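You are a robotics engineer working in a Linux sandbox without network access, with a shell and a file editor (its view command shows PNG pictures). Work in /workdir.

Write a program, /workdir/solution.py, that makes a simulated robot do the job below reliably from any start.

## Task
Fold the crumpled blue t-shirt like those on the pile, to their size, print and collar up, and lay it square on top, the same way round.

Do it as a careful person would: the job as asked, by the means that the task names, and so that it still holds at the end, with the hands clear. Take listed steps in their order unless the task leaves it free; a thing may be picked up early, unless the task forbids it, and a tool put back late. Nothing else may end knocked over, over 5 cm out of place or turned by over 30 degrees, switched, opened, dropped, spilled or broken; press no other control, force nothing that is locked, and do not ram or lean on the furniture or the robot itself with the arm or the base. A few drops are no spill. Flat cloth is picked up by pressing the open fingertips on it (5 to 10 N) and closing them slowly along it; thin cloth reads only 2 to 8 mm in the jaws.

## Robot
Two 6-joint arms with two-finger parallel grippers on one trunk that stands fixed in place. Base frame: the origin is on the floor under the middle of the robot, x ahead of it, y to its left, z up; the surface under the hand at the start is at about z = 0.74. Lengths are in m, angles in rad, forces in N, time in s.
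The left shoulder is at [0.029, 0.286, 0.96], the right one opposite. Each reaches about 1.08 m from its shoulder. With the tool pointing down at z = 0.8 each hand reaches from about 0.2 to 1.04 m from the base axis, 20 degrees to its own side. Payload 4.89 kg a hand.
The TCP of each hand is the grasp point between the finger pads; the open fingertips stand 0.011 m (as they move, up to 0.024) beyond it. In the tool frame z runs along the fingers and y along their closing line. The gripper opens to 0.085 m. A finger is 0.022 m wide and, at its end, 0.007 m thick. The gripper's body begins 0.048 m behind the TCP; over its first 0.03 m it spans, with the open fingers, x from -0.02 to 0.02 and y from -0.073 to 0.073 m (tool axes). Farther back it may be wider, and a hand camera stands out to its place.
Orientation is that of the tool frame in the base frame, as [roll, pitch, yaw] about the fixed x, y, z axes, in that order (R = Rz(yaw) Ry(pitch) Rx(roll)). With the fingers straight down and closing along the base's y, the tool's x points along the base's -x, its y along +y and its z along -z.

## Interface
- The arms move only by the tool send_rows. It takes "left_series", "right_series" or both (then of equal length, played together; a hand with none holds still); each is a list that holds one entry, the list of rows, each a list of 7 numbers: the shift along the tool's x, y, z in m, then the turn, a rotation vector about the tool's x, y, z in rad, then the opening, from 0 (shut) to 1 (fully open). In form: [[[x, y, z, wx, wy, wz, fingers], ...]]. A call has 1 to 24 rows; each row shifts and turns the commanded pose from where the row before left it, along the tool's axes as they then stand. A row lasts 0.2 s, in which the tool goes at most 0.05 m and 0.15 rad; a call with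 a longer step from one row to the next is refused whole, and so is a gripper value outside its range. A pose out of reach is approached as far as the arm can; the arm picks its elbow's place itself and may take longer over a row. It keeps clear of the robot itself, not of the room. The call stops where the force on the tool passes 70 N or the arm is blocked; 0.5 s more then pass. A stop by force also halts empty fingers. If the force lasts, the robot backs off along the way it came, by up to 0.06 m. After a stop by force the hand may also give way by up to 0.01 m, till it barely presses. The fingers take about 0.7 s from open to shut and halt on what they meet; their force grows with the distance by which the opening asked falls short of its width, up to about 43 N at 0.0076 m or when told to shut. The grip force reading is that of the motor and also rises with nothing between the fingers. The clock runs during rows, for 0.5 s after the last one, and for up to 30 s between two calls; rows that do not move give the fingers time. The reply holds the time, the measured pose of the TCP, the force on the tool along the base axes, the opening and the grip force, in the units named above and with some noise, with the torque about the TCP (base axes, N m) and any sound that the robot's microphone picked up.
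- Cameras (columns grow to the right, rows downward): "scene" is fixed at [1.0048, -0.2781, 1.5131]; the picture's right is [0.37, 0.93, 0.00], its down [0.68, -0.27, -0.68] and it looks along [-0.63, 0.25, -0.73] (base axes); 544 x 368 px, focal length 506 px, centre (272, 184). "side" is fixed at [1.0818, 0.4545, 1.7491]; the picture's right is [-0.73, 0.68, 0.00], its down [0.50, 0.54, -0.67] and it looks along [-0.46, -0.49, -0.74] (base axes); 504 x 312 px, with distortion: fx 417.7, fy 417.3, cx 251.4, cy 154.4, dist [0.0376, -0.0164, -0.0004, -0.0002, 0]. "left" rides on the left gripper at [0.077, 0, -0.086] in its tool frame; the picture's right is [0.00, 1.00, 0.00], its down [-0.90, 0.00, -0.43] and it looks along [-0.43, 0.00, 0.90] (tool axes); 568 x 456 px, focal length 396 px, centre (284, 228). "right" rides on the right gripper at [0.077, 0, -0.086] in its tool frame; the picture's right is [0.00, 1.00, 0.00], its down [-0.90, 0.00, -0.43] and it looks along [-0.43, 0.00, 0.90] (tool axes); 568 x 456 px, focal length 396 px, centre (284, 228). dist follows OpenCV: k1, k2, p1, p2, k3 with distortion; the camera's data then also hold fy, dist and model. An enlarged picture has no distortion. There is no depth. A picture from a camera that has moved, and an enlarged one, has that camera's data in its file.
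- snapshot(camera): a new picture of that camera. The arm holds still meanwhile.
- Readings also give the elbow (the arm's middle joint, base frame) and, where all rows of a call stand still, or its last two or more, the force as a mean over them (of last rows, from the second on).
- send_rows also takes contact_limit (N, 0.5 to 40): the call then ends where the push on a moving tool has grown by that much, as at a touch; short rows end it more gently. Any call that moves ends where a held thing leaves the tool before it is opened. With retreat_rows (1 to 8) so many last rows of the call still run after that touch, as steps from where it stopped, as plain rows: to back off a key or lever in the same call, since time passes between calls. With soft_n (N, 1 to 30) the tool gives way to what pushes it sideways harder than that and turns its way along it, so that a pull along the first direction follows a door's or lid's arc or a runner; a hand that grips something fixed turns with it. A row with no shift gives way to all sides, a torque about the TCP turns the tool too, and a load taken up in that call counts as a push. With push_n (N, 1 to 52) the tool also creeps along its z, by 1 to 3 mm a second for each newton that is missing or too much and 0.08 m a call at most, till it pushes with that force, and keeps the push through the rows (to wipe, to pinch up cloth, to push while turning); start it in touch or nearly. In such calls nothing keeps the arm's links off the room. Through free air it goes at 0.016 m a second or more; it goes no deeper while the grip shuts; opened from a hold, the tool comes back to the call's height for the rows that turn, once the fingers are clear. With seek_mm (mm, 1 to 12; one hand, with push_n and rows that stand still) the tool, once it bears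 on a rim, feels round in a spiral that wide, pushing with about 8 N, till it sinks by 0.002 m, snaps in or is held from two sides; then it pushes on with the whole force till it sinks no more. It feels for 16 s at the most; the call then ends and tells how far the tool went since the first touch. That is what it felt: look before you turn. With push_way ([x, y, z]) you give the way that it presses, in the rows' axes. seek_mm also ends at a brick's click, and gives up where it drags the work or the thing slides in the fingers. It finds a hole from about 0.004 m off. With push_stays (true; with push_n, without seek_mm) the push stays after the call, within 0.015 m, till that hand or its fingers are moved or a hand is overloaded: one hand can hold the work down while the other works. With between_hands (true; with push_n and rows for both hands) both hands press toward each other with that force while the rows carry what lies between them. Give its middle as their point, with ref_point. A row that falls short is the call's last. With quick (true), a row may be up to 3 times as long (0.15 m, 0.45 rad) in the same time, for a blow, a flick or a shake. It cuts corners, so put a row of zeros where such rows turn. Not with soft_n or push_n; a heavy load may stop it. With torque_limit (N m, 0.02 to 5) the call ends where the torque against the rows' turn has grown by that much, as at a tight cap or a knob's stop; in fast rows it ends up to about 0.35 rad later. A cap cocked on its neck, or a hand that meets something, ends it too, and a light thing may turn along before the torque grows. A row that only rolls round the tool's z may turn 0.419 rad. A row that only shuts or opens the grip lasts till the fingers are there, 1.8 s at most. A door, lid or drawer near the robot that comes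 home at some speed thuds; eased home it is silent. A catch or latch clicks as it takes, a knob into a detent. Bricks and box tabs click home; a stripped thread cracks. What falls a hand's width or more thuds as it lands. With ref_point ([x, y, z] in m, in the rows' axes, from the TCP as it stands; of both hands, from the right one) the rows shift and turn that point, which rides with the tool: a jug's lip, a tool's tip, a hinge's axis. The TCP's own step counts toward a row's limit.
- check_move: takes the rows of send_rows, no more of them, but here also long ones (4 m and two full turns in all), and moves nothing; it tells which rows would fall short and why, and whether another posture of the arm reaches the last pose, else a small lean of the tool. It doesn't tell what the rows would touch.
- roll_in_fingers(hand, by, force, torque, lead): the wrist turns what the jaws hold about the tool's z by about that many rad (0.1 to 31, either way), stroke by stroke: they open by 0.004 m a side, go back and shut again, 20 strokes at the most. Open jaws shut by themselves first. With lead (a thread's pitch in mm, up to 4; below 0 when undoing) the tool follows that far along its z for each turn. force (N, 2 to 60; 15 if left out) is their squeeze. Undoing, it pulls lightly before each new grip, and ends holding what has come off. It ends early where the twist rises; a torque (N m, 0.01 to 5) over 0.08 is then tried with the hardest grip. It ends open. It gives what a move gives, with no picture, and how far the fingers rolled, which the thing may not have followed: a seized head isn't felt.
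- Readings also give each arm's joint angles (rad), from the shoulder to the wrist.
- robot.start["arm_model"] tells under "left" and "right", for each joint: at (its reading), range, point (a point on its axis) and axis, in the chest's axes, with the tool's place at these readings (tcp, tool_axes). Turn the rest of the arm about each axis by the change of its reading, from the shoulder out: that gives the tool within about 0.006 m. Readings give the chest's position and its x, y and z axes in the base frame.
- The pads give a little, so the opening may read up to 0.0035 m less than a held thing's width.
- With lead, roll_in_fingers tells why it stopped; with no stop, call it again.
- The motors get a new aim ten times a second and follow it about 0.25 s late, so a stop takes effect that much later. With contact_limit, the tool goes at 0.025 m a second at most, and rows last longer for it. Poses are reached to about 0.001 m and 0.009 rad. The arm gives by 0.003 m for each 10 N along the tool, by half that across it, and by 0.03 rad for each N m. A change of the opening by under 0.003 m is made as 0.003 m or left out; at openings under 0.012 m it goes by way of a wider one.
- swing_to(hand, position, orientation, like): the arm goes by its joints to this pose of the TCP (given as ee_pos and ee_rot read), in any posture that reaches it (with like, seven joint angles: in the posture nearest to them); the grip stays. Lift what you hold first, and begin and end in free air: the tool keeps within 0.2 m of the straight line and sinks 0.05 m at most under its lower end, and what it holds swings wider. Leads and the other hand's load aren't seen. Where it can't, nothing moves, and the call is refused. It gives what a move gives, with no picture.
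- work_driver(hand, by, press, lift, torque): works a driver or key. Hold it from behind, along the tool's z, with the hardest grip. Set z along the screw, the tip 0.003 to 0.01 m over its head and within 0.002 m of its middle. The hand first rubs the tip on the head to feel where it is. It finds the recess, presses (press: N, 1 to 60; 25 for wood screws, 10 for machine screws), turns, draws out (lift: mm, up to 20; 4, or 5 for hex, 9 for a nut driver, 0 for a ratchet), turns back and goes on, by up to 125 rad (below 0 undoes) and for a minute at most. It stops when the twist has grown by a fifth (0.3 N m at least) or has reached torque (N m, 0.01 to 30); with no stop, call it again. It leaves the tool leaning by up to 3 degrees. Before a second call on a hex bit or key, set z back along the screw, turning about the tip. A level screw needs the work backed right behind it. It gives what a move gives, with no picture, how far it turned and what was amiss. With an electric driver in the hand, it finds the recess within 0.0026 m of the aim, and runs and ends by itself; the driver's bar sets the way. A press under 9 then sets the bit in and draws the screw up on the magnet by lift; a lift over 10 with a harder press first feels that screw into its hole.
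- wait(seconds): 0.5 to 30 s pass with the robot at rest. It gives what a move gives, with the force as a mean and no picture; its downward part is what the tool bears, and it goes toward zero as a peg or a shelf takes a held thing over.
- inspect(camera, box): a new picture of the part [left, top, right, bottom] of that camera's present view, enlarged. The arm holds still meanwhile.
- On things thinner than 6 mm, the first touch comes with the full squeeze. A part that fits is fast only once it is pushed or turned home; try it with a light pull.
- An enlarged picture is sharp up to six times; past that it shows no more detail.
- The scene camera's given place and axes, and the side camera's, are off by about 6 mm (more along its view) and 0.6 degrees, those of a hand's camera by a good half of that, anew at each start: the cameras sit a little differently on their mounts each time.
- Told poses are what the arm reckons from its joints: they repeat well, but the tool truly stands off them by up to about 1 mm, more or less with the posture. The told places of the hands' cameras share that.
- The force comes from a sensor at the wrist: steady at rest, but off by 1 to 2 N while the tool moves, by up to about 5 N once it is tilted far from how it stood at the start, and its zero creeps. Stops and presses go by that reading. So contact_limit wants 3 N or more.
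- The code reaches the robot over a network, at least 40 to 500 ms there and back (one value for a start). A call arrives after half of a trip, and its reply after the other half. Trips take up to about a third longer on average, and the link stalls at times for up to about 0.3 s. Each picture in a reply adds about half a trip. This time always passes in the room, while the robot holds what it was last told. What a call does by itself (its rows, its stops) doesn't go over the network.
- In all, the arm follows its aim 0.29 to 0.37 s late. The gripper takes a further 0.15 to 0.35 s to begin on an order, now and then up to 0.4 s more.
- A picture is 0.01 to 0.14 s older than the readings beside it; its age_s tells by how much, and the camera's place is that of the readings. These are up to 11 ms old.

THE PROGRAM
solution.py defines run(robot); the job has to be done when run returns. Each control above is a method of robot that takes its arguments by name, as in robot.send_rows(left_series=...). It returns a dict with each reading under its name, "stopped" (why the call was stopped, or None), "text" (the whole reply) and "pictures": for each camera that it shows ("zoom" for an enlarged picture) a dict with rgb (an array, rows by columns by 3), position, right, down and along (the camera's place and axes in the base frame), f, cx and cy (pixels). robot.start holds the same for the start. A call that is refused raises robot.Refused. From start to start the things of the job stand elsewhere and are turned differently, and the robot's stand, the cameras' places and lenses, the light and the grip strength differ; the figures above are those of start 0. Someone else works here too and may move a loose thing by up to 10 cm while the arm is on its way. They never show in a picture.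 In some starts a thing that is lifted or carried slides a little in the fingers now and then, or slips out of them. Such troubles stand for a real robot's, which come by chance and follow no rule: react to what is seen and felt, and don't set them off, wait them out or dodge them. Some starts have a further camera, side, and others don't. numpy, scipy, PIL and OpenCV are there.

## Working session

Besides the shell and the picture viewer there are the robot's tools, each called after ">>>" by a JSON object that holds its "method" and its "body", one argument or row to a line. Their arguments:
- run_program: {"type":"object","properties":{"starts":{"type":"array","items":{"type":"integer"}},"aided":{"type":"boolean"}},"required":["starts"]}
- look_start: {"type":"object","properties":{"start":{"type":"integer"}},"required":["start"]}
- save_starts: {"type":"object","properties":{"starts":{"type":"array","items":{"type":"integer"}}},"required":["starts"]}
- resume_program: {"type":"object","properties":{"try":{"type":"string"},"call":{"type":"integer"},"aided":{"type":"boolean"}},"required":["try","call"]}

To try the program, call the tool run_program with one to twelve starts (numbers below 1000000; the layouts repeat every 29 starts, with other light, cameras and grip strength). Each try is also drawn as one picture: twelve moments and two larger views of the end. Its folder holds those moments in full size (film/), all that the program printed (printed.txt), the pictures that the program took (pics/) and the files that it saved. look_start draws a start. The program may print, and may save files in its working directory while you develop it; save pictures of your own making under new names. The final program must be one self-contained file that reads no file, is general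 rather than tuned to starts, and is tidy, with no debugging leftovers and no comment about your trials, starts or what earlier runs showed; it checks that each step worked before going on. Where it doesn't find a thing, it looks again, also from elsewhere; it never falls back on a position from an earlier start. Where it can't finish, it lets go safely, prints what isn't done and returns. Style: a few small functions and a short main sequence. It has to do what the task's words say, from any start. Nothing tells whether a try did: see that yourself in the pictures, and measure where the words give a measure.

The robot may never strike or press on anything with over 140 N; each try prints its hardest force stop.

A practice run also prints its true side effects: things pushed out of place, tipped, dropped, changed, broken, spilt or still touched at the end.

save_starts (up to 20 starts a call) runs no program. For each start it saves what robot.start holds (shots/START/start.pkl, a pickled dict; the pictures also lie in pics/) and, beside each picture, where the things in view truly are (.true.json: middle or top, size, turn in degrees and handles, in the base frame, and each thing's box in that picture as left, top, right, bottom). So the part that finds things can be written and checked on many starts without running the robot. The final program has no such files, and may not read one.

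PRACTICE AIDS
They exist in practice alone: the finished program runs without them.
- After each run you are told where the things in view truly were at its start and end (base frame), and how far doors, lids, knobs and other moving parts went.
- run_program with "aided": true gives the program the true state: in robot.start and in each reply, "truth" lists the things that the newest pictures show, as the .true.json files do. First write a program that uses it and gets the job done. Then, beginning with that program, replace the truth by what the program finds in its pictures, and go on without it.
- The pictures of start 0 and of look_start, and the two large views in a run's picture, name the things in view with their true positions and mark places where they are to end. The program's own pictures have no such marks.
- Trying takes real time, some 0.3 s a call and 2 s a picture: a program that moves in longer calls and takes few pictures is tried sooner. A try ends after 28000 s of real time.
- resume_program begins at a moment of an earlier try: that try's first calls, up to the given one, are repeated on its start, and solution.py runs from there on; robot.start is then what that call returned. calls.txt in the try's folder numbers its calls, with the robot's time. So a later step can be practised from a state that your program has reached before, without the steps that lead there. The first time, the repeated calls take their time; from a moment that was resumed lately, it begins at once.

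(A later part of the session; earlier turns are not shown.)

View /workdir/view/m_side0.png

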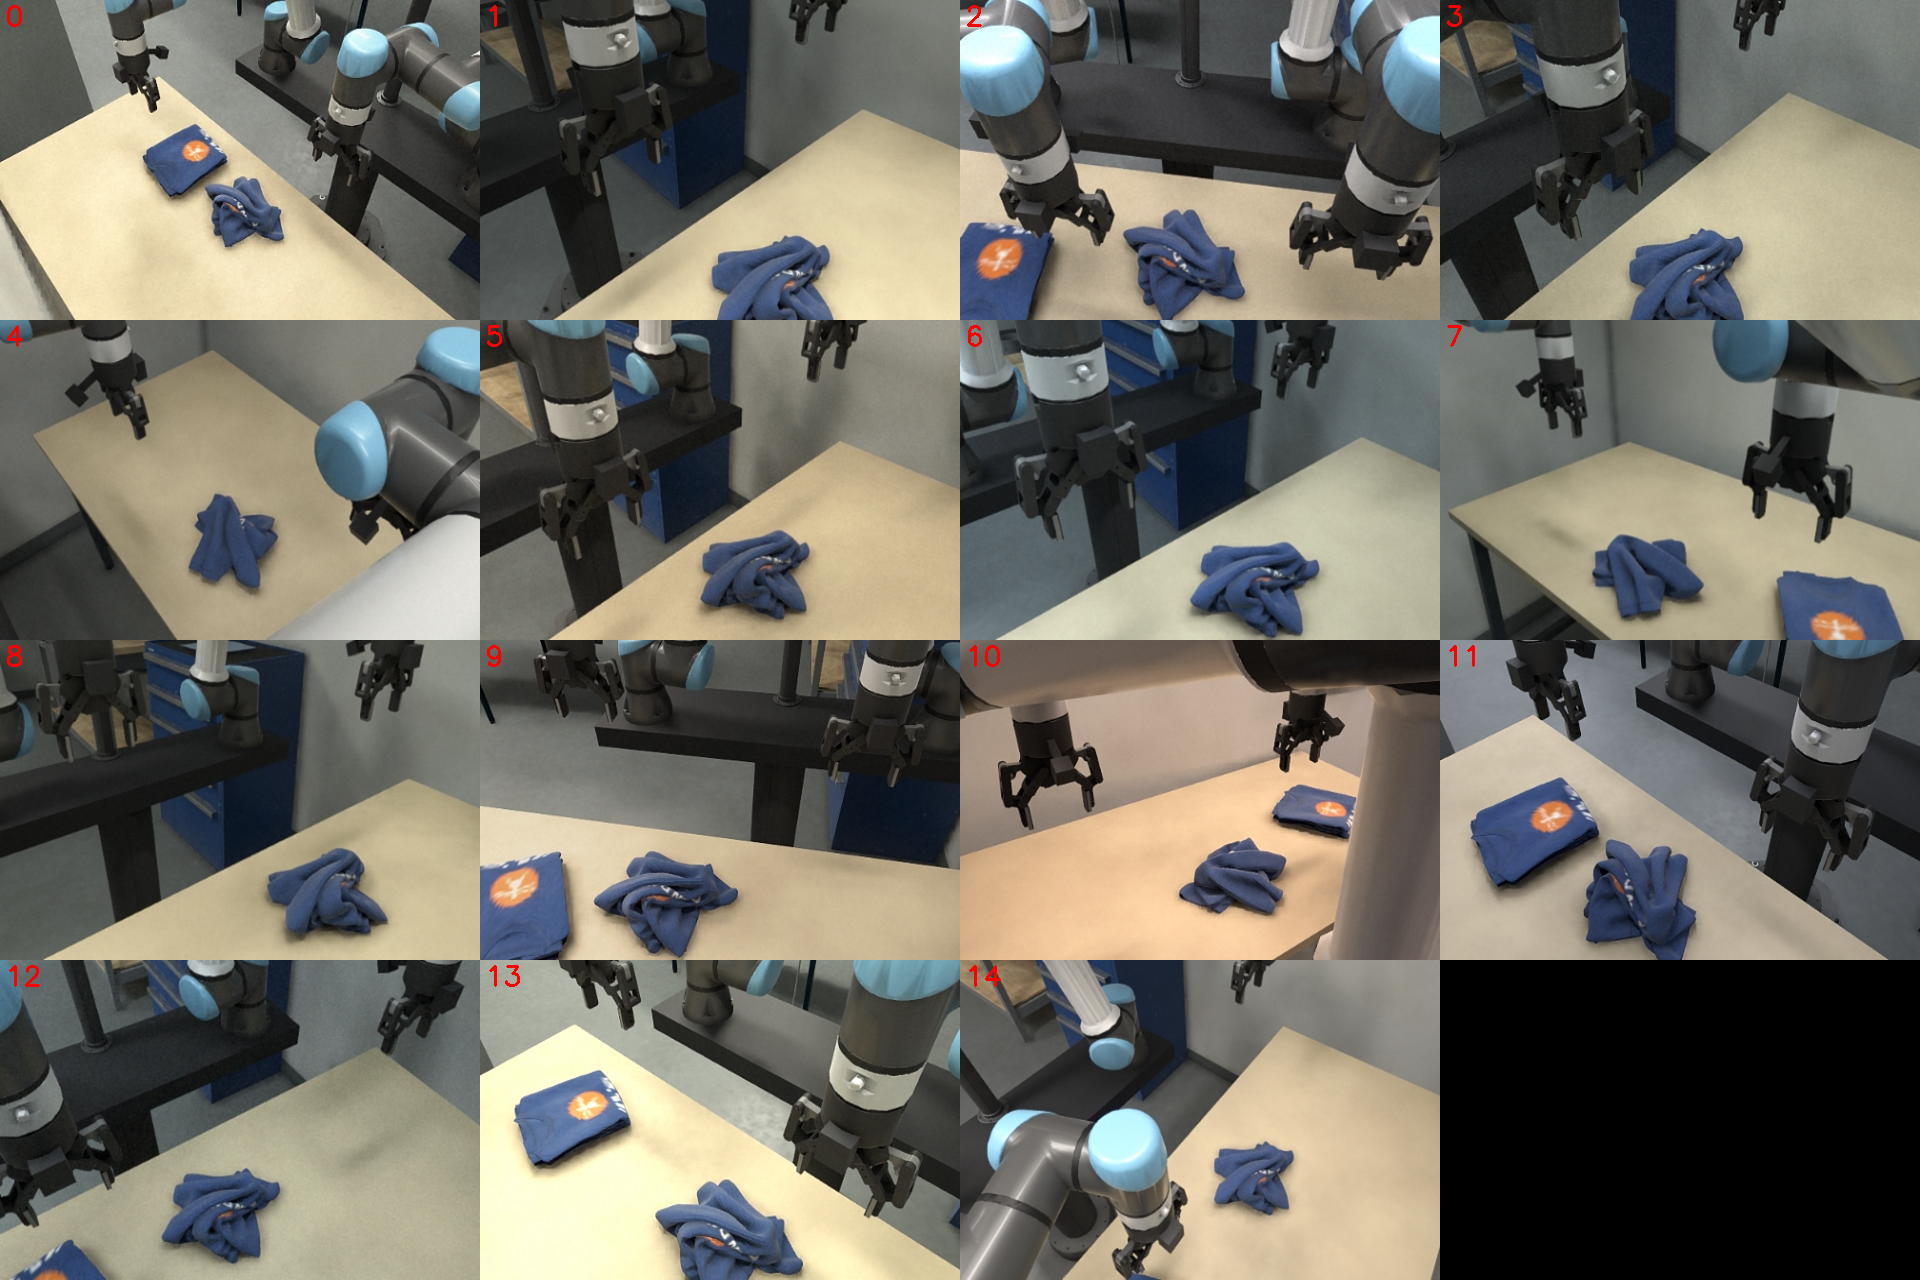

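View /workdir/view/m_side1.png

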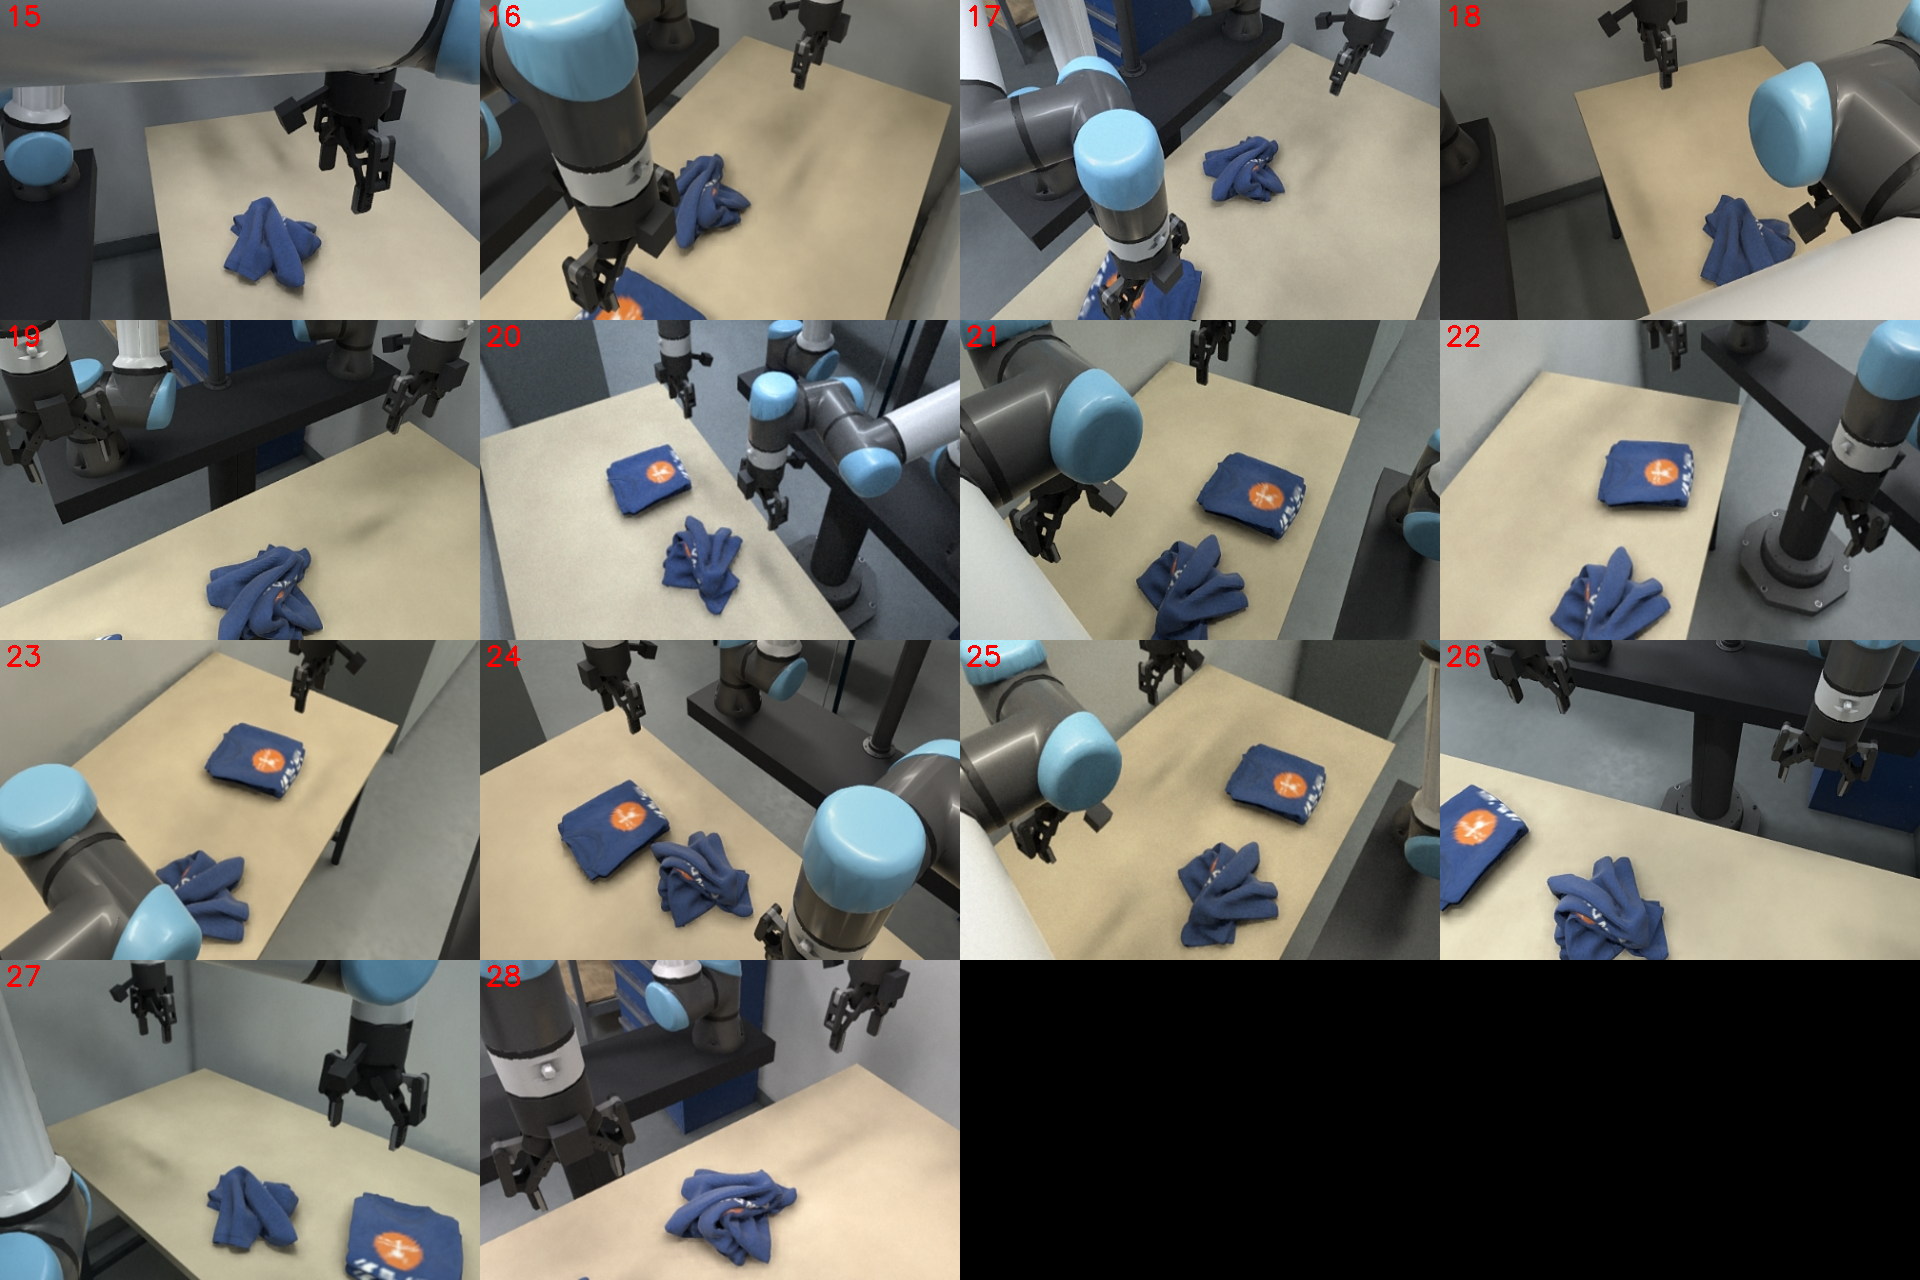

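View /workdir/view/m_scene0.png

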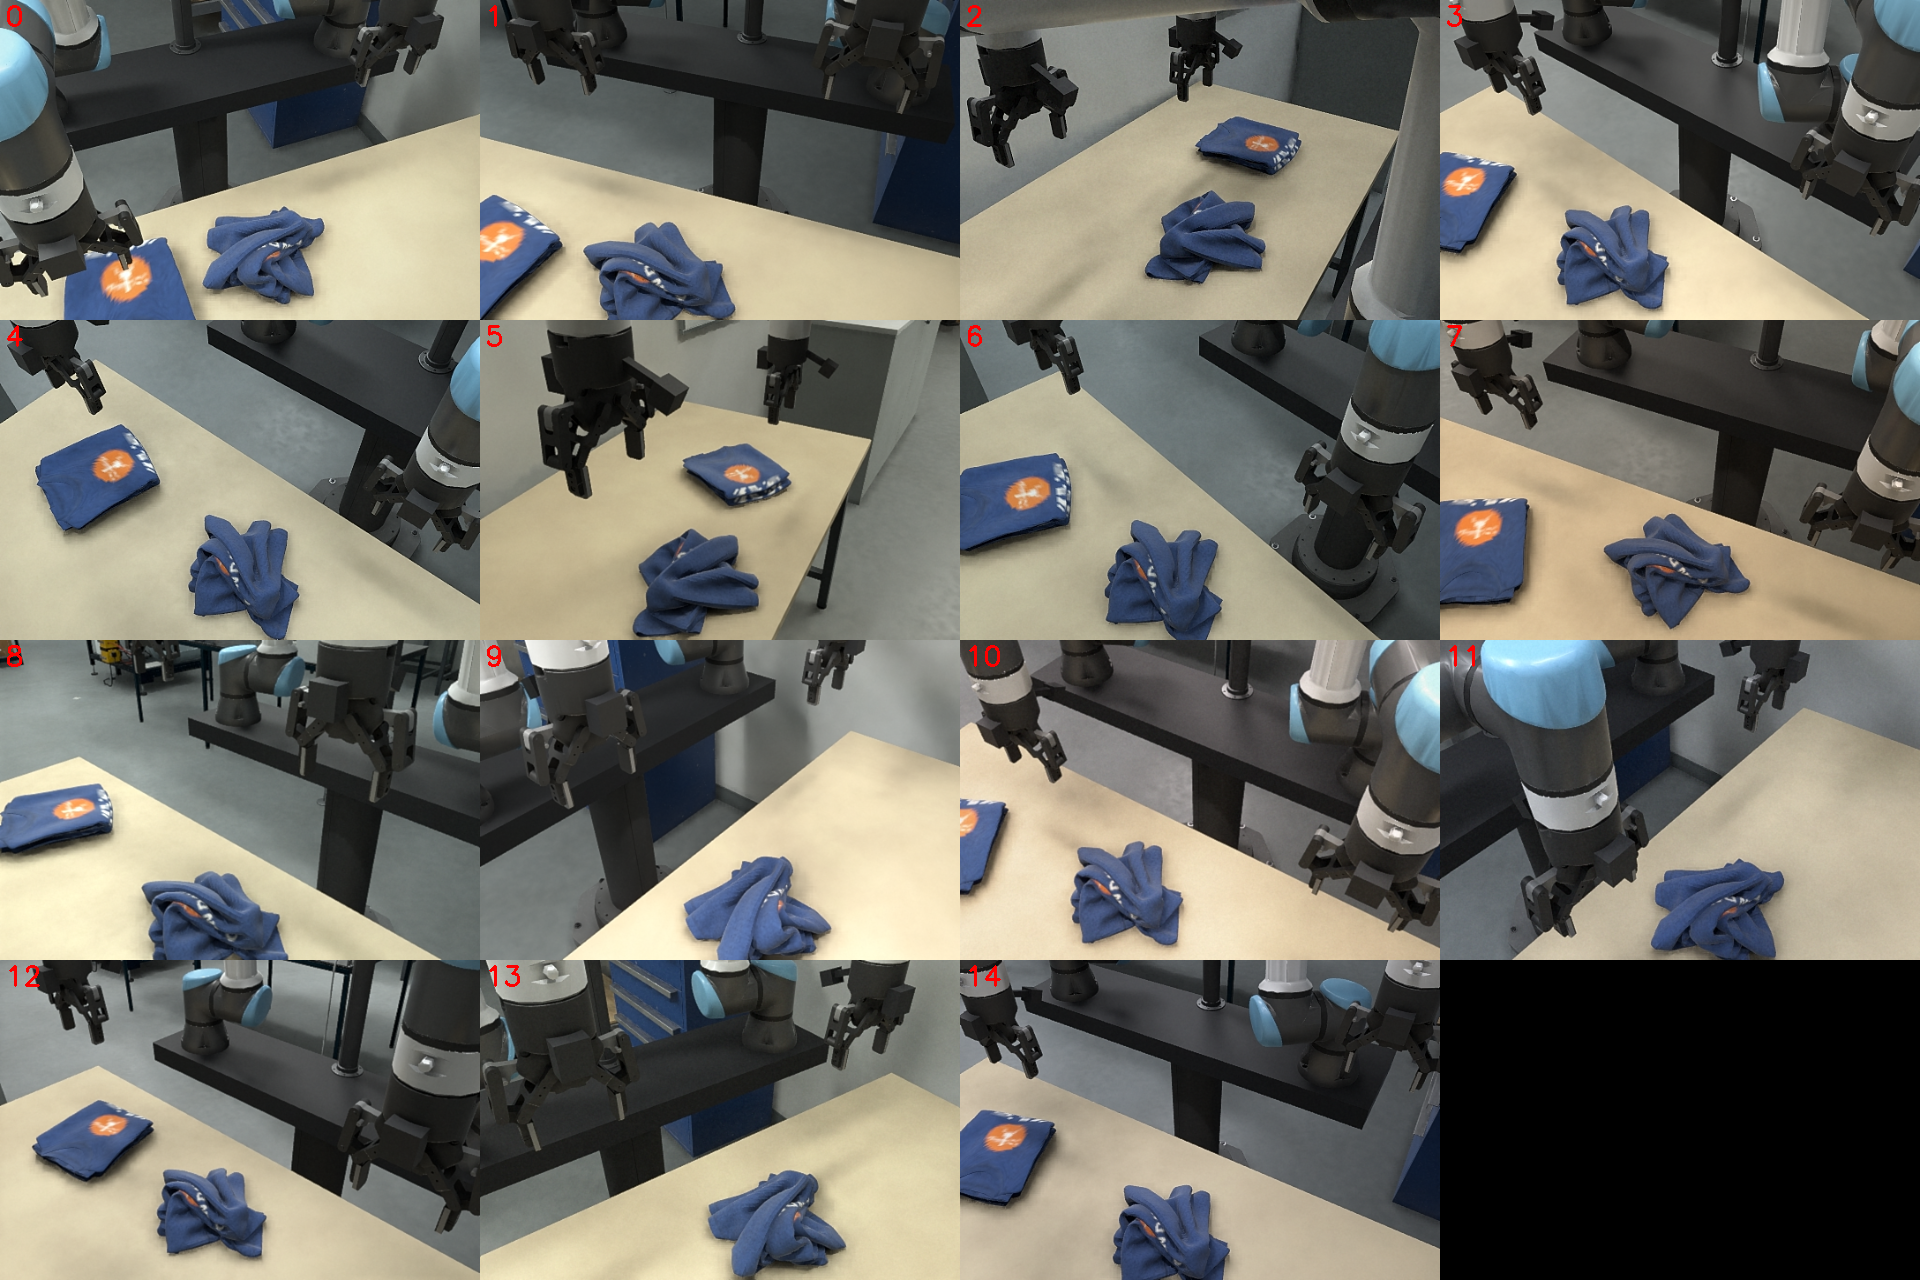

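```bash
cd /workdir; cat > tools/lib0.py <<'E'
import numpy as np, cv2, time, pickle
from scipy.spatial.transform import Rotation as Rot, Slerp
HANDS=('left','right')
def down(yaw=0.0, tilt=0.0):
    """fingers down; yaw 0: camera on the robot's side; tilt>0 swings fingertips toward camera side"""
    return Rot.from_euler('z',yaw)*Rot.from_euler('y',tilt)*Rot.from_matrix(np.diag([-1.,1,-1]))
class Bot:
    def __init__(s,robot):
        s.r=robot; s.last=robot.start; s.open={h:(1.0 if robot.start[h+'_finger_gap']>0.03 else 0.0) for h in HANDS}
    def pos(s,h): return np.array(s.last[h+'_ee_pos'])
    def rot(s,h): return Rot.from_euler('xyz',s.last[h+'_ee_rot'])
    def rows(s,h,p,R,n,g):
        p0,R0=s.pos(h),s.rot(h)
        sl=Slerp([0,1],Rot.concatenate([R0,R]))
        out=[];Rp=R0
        for i in range(1,n+1):
            Ri=sl(i/n)
            out.append([*Rp.inv().apply((p-p0)/n),*(Rp.inv()*Ri).as_rotvec(),g]);Rp=Ri
        return [[float(v) for v in r] for r in out]
    def move(s,step=0.048,**kw):
        goals={h:kw.pop(h) for h in HANDS if h in kw}
        goals={h:(np.array(g[0],float),g[1] if g[1] is not None else s.rot(h)) for h,g in goals.items()}
        n=max(max(np.linalg.norm(p-s.pos(h))/step,(s.rot(h).inv()*R).magnitude()/0.14,1) for h,(p,R) in goals.items())
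        n=int(np.ceil(n))
        rows={h:s.rows(h,p,R,n,s.open[h]) for h,(p,R) in goals.items()}
        for i in range(0,n,24):
            s.send({h:r[i:i+24] for h,r in rows.items()},**kw)
            if s.last['stopped']: break
        return s.last
    def send(s,rows,**kw):
        t=time.time()
        s.last=s.r.send_rows(**{h+'_series':[r] for h,r in rows.items()},**kw)
        L=s.last
        print('t=%.1f real=%.1f'%(L['t'],time.time()-t),L['stopped'],list(L.get('pictures',{})),*[f"{h} {L[h+'_ee_pos']} F{L[h+'_contact_force']} gap {L[h+'_finger_gap']} {L[h+'_grip_force']}" for h in rows])
        return L
    def grip(s,n=4,**kw):
        gs={h:kw.pop(h) for h in HANDS if h in kw}
        rows={h:[[0,0,0,0,0,0,s.open[h]+(g-s.open[h])*(i+1)/n] for i in range(n)] for h,g in gs.items()}
        s.open.update(gs)
        return s.send(rows,**kw)
    def snap(s,c):
        t=time.time()
        r=s.r.snapshot(camera=c)
        print('snap',c,'real=%.1f'%(time.time()-t))
        for th in r.get('truth',[]) :
            if th['name']=='blue t-shirt': print('   ',th)
        return r['pictures'][c]
E
cat tools/lib0.py > solution.py; cat >> solution.py <<'E'
def run(robot):
    b=Bot(robot)
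    print(robot.start.get('truth'))
    b.move(left=([0.5,0.25,1.35],down(0,0.44)),right=([0.5,-0.3,1.35],down(0,0.44)))
    print(b.last['text'])
    b.snap('left');b.snap('right')
    b.move(right=([0.55,-0.32,1.0],down(0,0.44)))
    b.snap('right')
    r=robot.inspect(camera='right',box=[140,60,430,300]);print({k:v for k,v in r['pictures']['zoom'].items() if k!='rgb'},r['pictures']['zoom']['rgb'].shape)
    b.move(right=([0.6,-0.45,1.2],down(0,0)),left=([0.6,-0.03,0.9],down()))
    b.snap('left')
    b.move(left=([0.6,-0.03,0.77],down()))
    b.grip(left=0)
    print(b.last['text'])
    b.move(left=([0.6,0.1,1.35],down()))
    print(b.last['text'])
    b.snap('side');b.snap('scene');b.snap('left')
E
```

```text
(no output)
```

>>> {"method": "run_program", "body": {
  "starts": [0],
  "aided": true
}}

```text
start 0: the program ran to its end; ended at 19 s after 14 calls; force stops 0; side effects: visitor tee is still touched; picture: runs/004_start0/film.png
truly, at the start (base frame, m): blue t-shirt middle [0.599, -0.056, 0.766], its own corners (two of the hem, then the upper outer ends) [[0.547, -0.086, 0.746], [0.567, -0.036, 0.742], [0.613, -0.088, 0.741], [0.579, 0.088, 0.747]], the middle of its top edge [0.634, -0.013, 0.742], 20% lying open; folded blue t-shirt middle [0.606, -0.32, 0.771], turned -93.0 degrees; folded blue t-shirt middle [0.603, -0.331, 0.75], turned -96.0 degrees
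truly, at the end (base frame, m): blue t-shirt middle [0.601, 0.089, 1.255], its own corners (two of the hem, then the upper outer ends) [[0.558, 0.084, 1.208], [0.606, 0.115, 1.152], [0.642, 0.052, 1.09], [0.571, 0.148, 1.202]], the middle of its top edge [0.676, 0.136, 1.194], 13% lying open; folded blue t-shirt middle [0.606, -0.32, 0.771], turned -93.0 degrees
elbow: [0.31, 0.2741, 1.2711]
right_ee_pos: [0.5991, -0.4505, 1.2001]
right_ee_rot: [3.141, 0.002, 3.137]
right_contact_force: [-0.1, -0.7, -0.3]
right_mean force: [-0.17, -0.89, -0.19]
right_ft_torque: [0.09, -0.02, 0.0]
right_finger_gap: 0.0852
right_grip_force: 0.0
right_joint angles: [-0.307, 0.084, 0.0, 1.339, 1.424, 1.571, -0.302]
right_elbow: [0.0959, -0.424, 1.3839]
left joints allow a turn about the tool's z of: [3.491, -2.443]
chest position: [-0.0004, 0.0001, 0.9601]
chest axes: [[1.0, 0.0, 0.0004], [0.0, 1.0, 0.0], [-0.0004, 0.0, 1.0]]
t=18.3 real=26.6 None [] left [0.6025, 0.0975, 1.3424] F[-0.1, -0.1, -1.1] gap 0.0132 35.5
t: 18.3
left_ee_pos: [0.6025, 0.0975, 1.3424]
left_ee_rot: [3.133, -0.011, 3.138]
left_contact_force: [-0.1, -0.1, -1.1]
left_ft_torque: [0.05, -0.04, 0.02]
left_finger_gap: 0.0132
left_grip_force: 35.5
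left_joint angles: [0.325, 0.602, 0.0, 0.19, 0.78, 1.576, 0.321]
left_elbow: [0.2862, 0.337, 1.31]
right_ee_pos: [0.5998, -0.4503, 1.1998]
right_ee_rot: [3.141, 0.002, 3.137]
right_contact_force: [-0.1, -0.2, -0.5]
right_ft_torque: [0.02, 0.0, 0.0]
right_finger_gap: 0.0852
right_grip_force: 0.2
right_joint angles: [-0.307, 0.084, 0.0, 1.339, 1.424, 1.571, -0.302]
right_elbow: [0.0959, -0.424, 1.3839]
left joints allow a turn about the tool's z of: [3.316, -2.618]
chest position: [-0.0, 0.0001, 0.9601]
chest axes: [[1.0, 0.0, -0.0001], [0.0, 1.0, 0.0], [0.0001, 0.0, 1.0]]
snap side real=1.6
    {'name': 'blue t-shirt', 'centre': [0.601, 0.089, 1.255], 'corners': [[0.718, 0.066, 1.144], [0.675, 0.174, 1.239], [0.514, 0.134, 1.265], [0.525, 0.021, 1.239]], 'top_z': 1.354, 'own_corners': [[0.559, 0.083, 1.207], [0.606, 0.116, 1.153], [0.645, 0.045, 1.091], [0.571, 0.15, 1.203]], 'lies_open': 0.13, 'neck': [0.679, 0.134, 1.194]}
snap scene real=1.8
    {'name': 'blue t-shirt', 'centre': [0.6, 0.089, 1.255], 'corners': [[0.712, 0.065, 1.141], [0.673, 0.176, 1.24], [0.514, 0.134, 1.265], [0.525, 0.022, 1.24]], 'top_z': 1.354, 'own_corners': [[0.556, 0.086, 1.209], [0.604, 0.115, 1.151], [0.637, 0.046, 1.092], [0.572, 0.148, 1.202]], 'lies_open': 0.13, 'neck': [0.673, 0.137, 1.194]}
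snap left real=1.8
    {'name': 'blue t-shirt', 'centre': [0.6, 0.089, 1.255], 'corners': [[0.712, 0.07, 1.141], [0.672, 0.175, 1.239], [0.514, 0.134, 1.265], [0.525, 0.021, 1.24]], 'top_z': 1.354, 'own_corners': [[0.557, 0.084, 1.208], [0.605, 0.114, 1.152], [0.637, 0.053, 1.091], [0.57, 0.146, 1.201]], 'lies_open': 0.13, 'neck': [0.673, 0.136, 1.193]}
```

```bash
cd /workdir/runs/004_start0; ls . pics film; cat calls.txt; grep -E "real=" printed.txt; head -c 3000 printed.txt
```

```text
.:
calls.txt
film
film.png
pics
printed.txt
solution.py

film:
00_0s.png
01_0s.png
02_5s.png
03_5s.png
04_10s.png
05_10s.png
06_18s.png
07_18s.png
08_19s.png
09_19s.png
10_19s.png
11_19s.png

pics:
000_left.json
000_left.png
000_right.json
000_right.png
000_scene.json
000_scene.png
000_side.json
000_side.png
002_left.json
002_left.png
003_right.json
003_right.png
006_right.json
006_right.png
007_zoom.json
007_zoom.png
009_left.json
009_left.png
015_side.json
015_side.png
016_scene.json
016_scene.png
017_left.json
017_left.png
1 2.5 s send_rows
2 2.6 s snapshot
3 2.8 s snapshot
4 5.2 s send_rows
5 5.3 s snapshot
6 5.5 s inspect
7 8.9 s send_rows
8 9.0 s snapshot
9 10.4 s send_rows
10 14.8 s send_rows
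11 18.3 s send_rows
12 18.4 s snapshot
13 18.6 s snapshot
14 18.7 s snapshot
t=2.5 real=1.8 None [] left [0.5003, 0.25, 1.3498] F[-0.2, 0.8, 0.2] gap 0.0852 0.0 right [0.4999, -0.2991, 1.35] F[-0.7, -2.5, -1.0] gap 0.0852 0.1
snap left real=0.7
snap right real=0.6
t=5.2 real=2.0 None [] right [0.5478, -0.3214, 0.9996] F[-0.2, -2.0, -0.6] gap 0.0852 0.1
snap right real=0.8
t=8.9 real=2.5 None [] left [0.5977, -0.0299, 0.8989] F[0.3, 0.4, 0.5] gap 0.0852 0.1 right [0.5996, -0.4501, 1.2001] F[0.3, -0.3, 0.4] gap 0.0852 0.0
snap left real=0.7
t=10.4 real=5.6 None [] left [0.6012, -0.031, 0.7722] F[0.1, -0.2, 4.7] gap 0.0852 0.5
t=14.8 real=55.0 None [] left [0.6014, -0.0322, 0.7783] F[-0.9, -1.6, 16.7] gap 0.0144 39.3
t=18.3 real=26.6 None [] left [0.6025, 0.0975, 1.3424] F[-0.1, -0.1, -1.1] gap 0.0132 35.5
snap side real=1.6
snap scene real=1.8
snap left real=1.8
[{'name': 'blue t-shirt', 'centre': [0.599, -0.056, 0.766], 'corners': [[0.708, -0.008, 0.743], [0.567, 0.09, 0.748], [0.479, -0.105, 0.745], [0.622, -0.188, 0.769]], 'top_z': 0.82, 'own_corners': [[0.547, -0.086, 0.746], [0.567, -0.036, 0.742], [0.613, -0.088, 0.741], [0.579, 0.088, 0.747]], 'lies_open': 0.2, 'neck': [0.634, -0.013, 0.742]}, {'name': 'folded blue t-shirt', 'centre': [0.606, -0.32, 0.771], 'size': [0.215, 0.244, 0.021], 'yaw': -93.0, 'tilt': 0, 'foot_top_z': [0.761, 0.781]}, {'name': 'folded blue t-shirt', 'centre': [0.603, -0.331, 0.75], 'size': [0.215, 0.244, 0.021], 'yaw': -96.0, 'tilt': 0, 'foot_top_z': [0.738, 0.762]}]
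t=2.5 real=1.8 None [] left [0.5003, 0.25, 1.3498] F[-0.2, 0.8, 0.2] gap 0.0852 0.0 right [0.4999, -0.2991, 1.35] F[-0.7, -2.5, -1.0] gap 0.0852 0.1
t: 2.5
left_ee_pos: [0.5003, 0.25, 1.3498]
left_ee_rot: [-3.141, -0.436, -3.14]
left_contact_force: [-0.2, 0.8, 0.2]
left_ft_torque: [-0.14, -0.02, 0.07]
left_finger_gap: 0.0852
left_grip_force: 0.0
left_joint angles: [0.066, 0.412, 0.0, 0.428, 0.405, 1.543, 0.061]
left_elbow: [0.2292, 0.4021, 1.35]
right_ee_pos: [0.4999, -0.2991, 1.35]
right_ee_rot: [3.138, -0.434, -3.138]
right_contact_force: [-0.7, -2.5, -1.0]
right_ft_torque: [0.34, -0.03, -0.14]
right_finger_gap: 0.0852
right_grip_force: 0.1
right_joint angles: [-0.024, 0.358, 0.0, 0.51, 0.435, 1.58, -0.026]
right_elbow: [0.2091, -0.4169, 1.358]
left joints allow a turn about the tool's z of: [2.967, -2.967]
right joints allow a turn about the tool's z of: [2.967, -2.967]
chest position: [-0.0001, 0.0001, 0.9601]
chest axes: [[1.0, 0.0, 0.0], [0.0, 1.0, 0.0], [0.0, 0.0, 1.0]]
snap left real=0.7
    {'name': 'blue t-shirt', 'centre': [0.599, -0.056, 0.766], 'corners': [[0.708, -0.008, 0.743], [0.567, 0.09, 0.748], [0.479, -0.105, 0.745], [0.622, -0.188, 0.769]], 'top_z': 0.82, 'own_corners': [[0.547, -0.086, 0.746], [0.567, -0.036, 0.742], [0.613, -0.088, 0.741], [0.579, 0.088, 0.747]], 'lies_open': 0.2, 'neck': [0.634, -0.013, 0.742]}
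snap right real=0.6
    {'name': 'blue t-shirt', 'centre': [0.599, -0.056, 0.766], 'corners': [[0.708, -0.008, 0.743], [0.567, 0.09, 0.748], [0.479, -0.105, 0.745], [0.622, -0.188, 0.769]], 'top_z': 0.82, 'own_corners': [[0.547, -0.086, 0.746], [0.567, -0.036, 0.742], [0.613, -0.088, 0.741], [0.579, 0.088, 0.747]], 'lies_open': 0.2, 'neck': [0.634, -0.013, 0.742]}
t=5.2 real=2.0 None [] right [0.5478, -0.3214, 0.9996] F[-0.2, -2.0, -0.6] gap 0.0852 0.1
snap right real=0.8
    {'name': 'blue t-shirt', 'centre': [0.599, -0.056, 0.766], 'corners': [[0.708, -0.008, 0.743], [0.567, 0.09, 0.748], [0.479, -0.105, 0.745], [0.622, -0.188, 0.769]], 'top_z': 0.82, 'own_corners': [[0.547, -0.086, 0.746], [0.567, -0.036, 0.742], [0.613, -0.088, 0.741], [0.579, 0.088, 0.747]], 'lies_open': 0.2, 'neck': [0.634, -0.013, 0.742]}
{'position': array([ 0.5156, -0.3207,  1.1096]), 'right': array([-0.0011,  1.    , -0.0052]), 'down': array([ 1.0e+00,  1.1e-03, -7.0e-04]), 'along': array([-7.0e-04, -5
```

View /workdir/runs/004_start0/film.png

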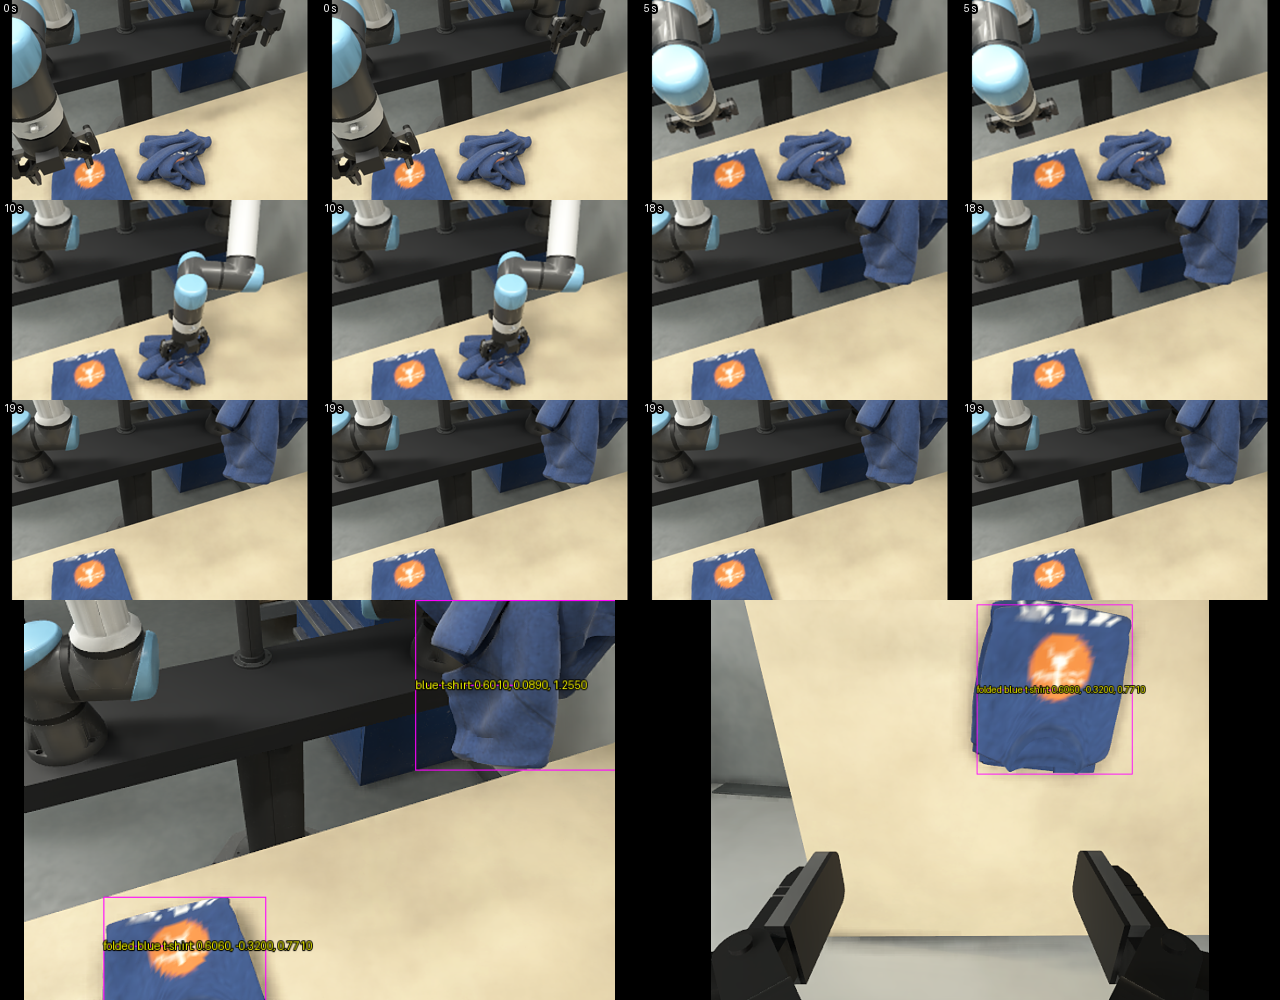

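```bash
cd /workdir; cat > tools/cat.py <<'E'
import sys,numpy as np,cv2
out=sys.argv[1];cols=int(sys.argv[2]);W=int(sys.argv[3]);fs=sys.argv[4:]
ims=[]
for f in fs:
    im=cv2.imread(f)
    H=int(W*0.8)
    s=min(W/im.shape[1],H/im.shape[0]);im=cv2.resize(im,None,fx=s,fy=s,interpolation=cv2.INTER_AREA if s<1 else cv2.INTER_CUBIC)
    c=np.zeros((H,W,3),np.uint8);c[:im.shape[0],:im.shape[1]]=im[:H,:W]
    cv2.putText(c,'/'.join(f.replace('pics/','').split('/')[-2:])[:-4],(3,14),0,0.45,(0,0,255),1);ims.append(c)
while len(ims)%cols: ims.append(np.zeros_like(ims[0]))
cv2.imwrite(out,np.vstack([np.hstack(ims[i:i+cols]) for i in range(0,len(ims),cols)]))
E
cd runs/004_start0/pics; python /workdir/tools/cat.py /workdir/view/a.png 3 568 002_left.png 003_right.png 006_right.png 007_zoom.png 009_left.png 015_side.png; cat 007_zoom.json; python -c "
import cv2;print(cv2.imread('007_zoom.png').shape)"
```

```text
{"position": [0.5156, -0.3207, 1.1096], "right": [-0.0011, 1.0, -0.0052], "down": [1.0, 0.0011, -0.0007], "along": [-0.0007, -0.0052, -1.0], "f": 752.3, "cx": 282.1, "cy": 319.2, "age_s": 0.046}(456, 568, 3)
```

View /workdir/view/a.png

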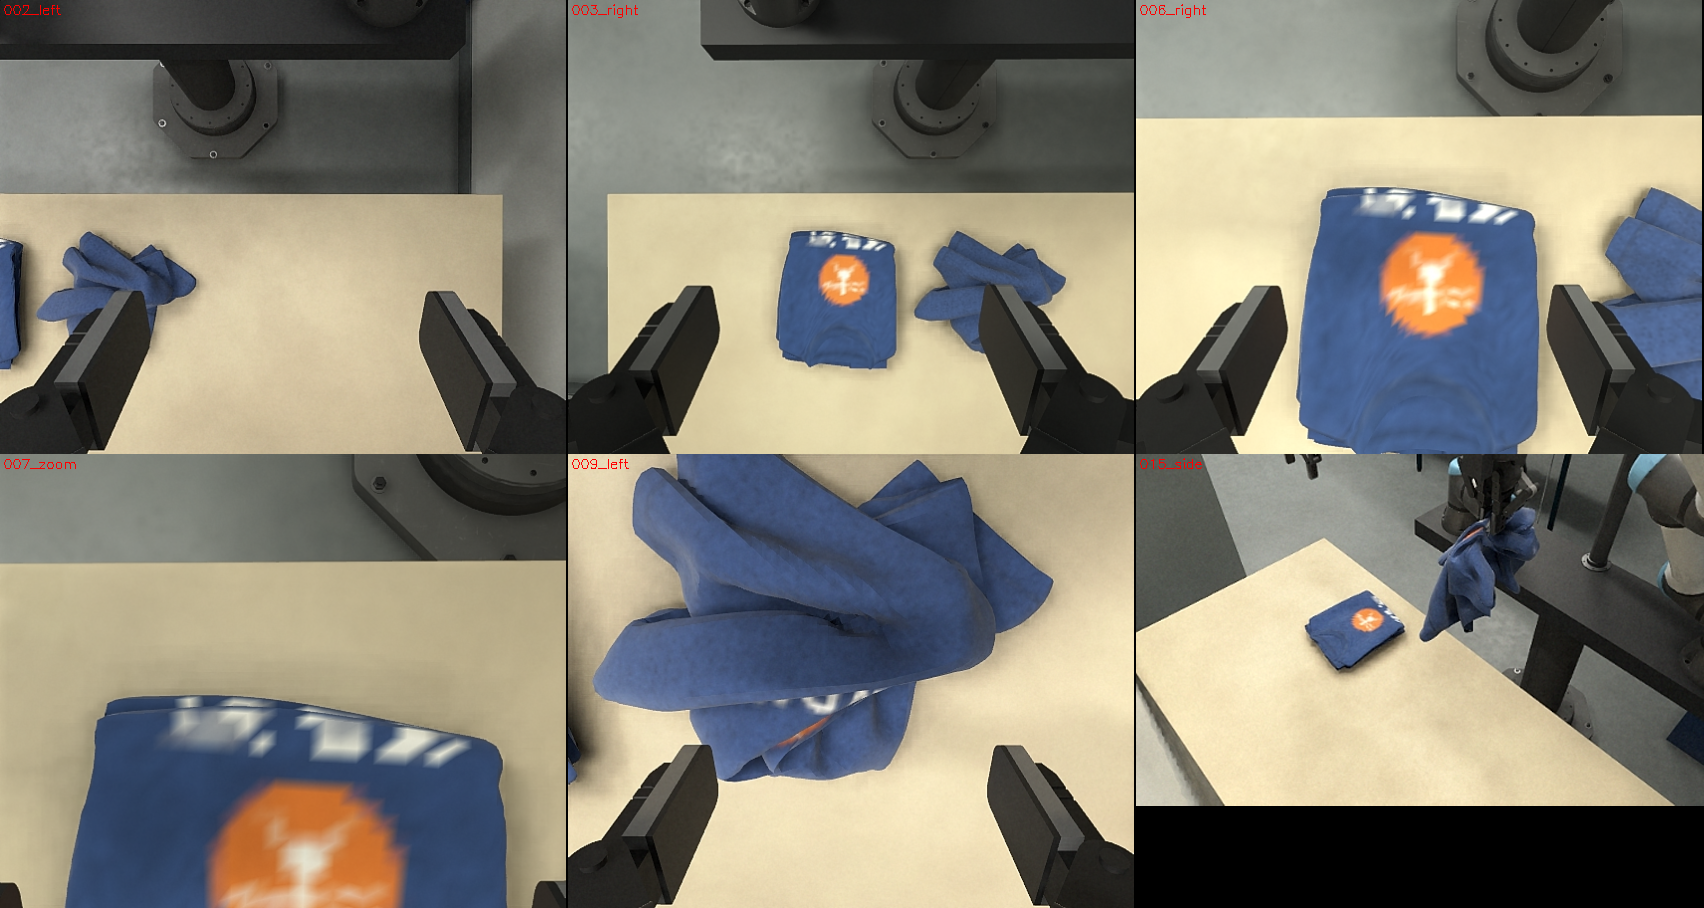

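```bash
cd /workdir; cat tools/lib0.py > solution.py; cat >> solution.py <<'E'
def run(robot):
    print('wall',time.time())
    b=Bot(robot)
    b.move(left=([0.45,0.33,1.36],down(0,0.0)),right=([0.45,-0.36,1.36],down(0,0.0)))
    b.snap('left');b.snap('right')
    b.move(left=([0.40,0.30,1.45],down(0,-0.35)),right=([0.40,-0.33,1.45],down(0,-0.35)))
    b.snap('left');b.snap('right')
    b.move(left=([0.55,0.30,1.3],down(0,0.44)),right=([0.55,-0.33,1.3],down(0,0.44)))
    b.snap('left');b.snap('right')
    print('wall',time.time())
E
```

```text
(no output)
```

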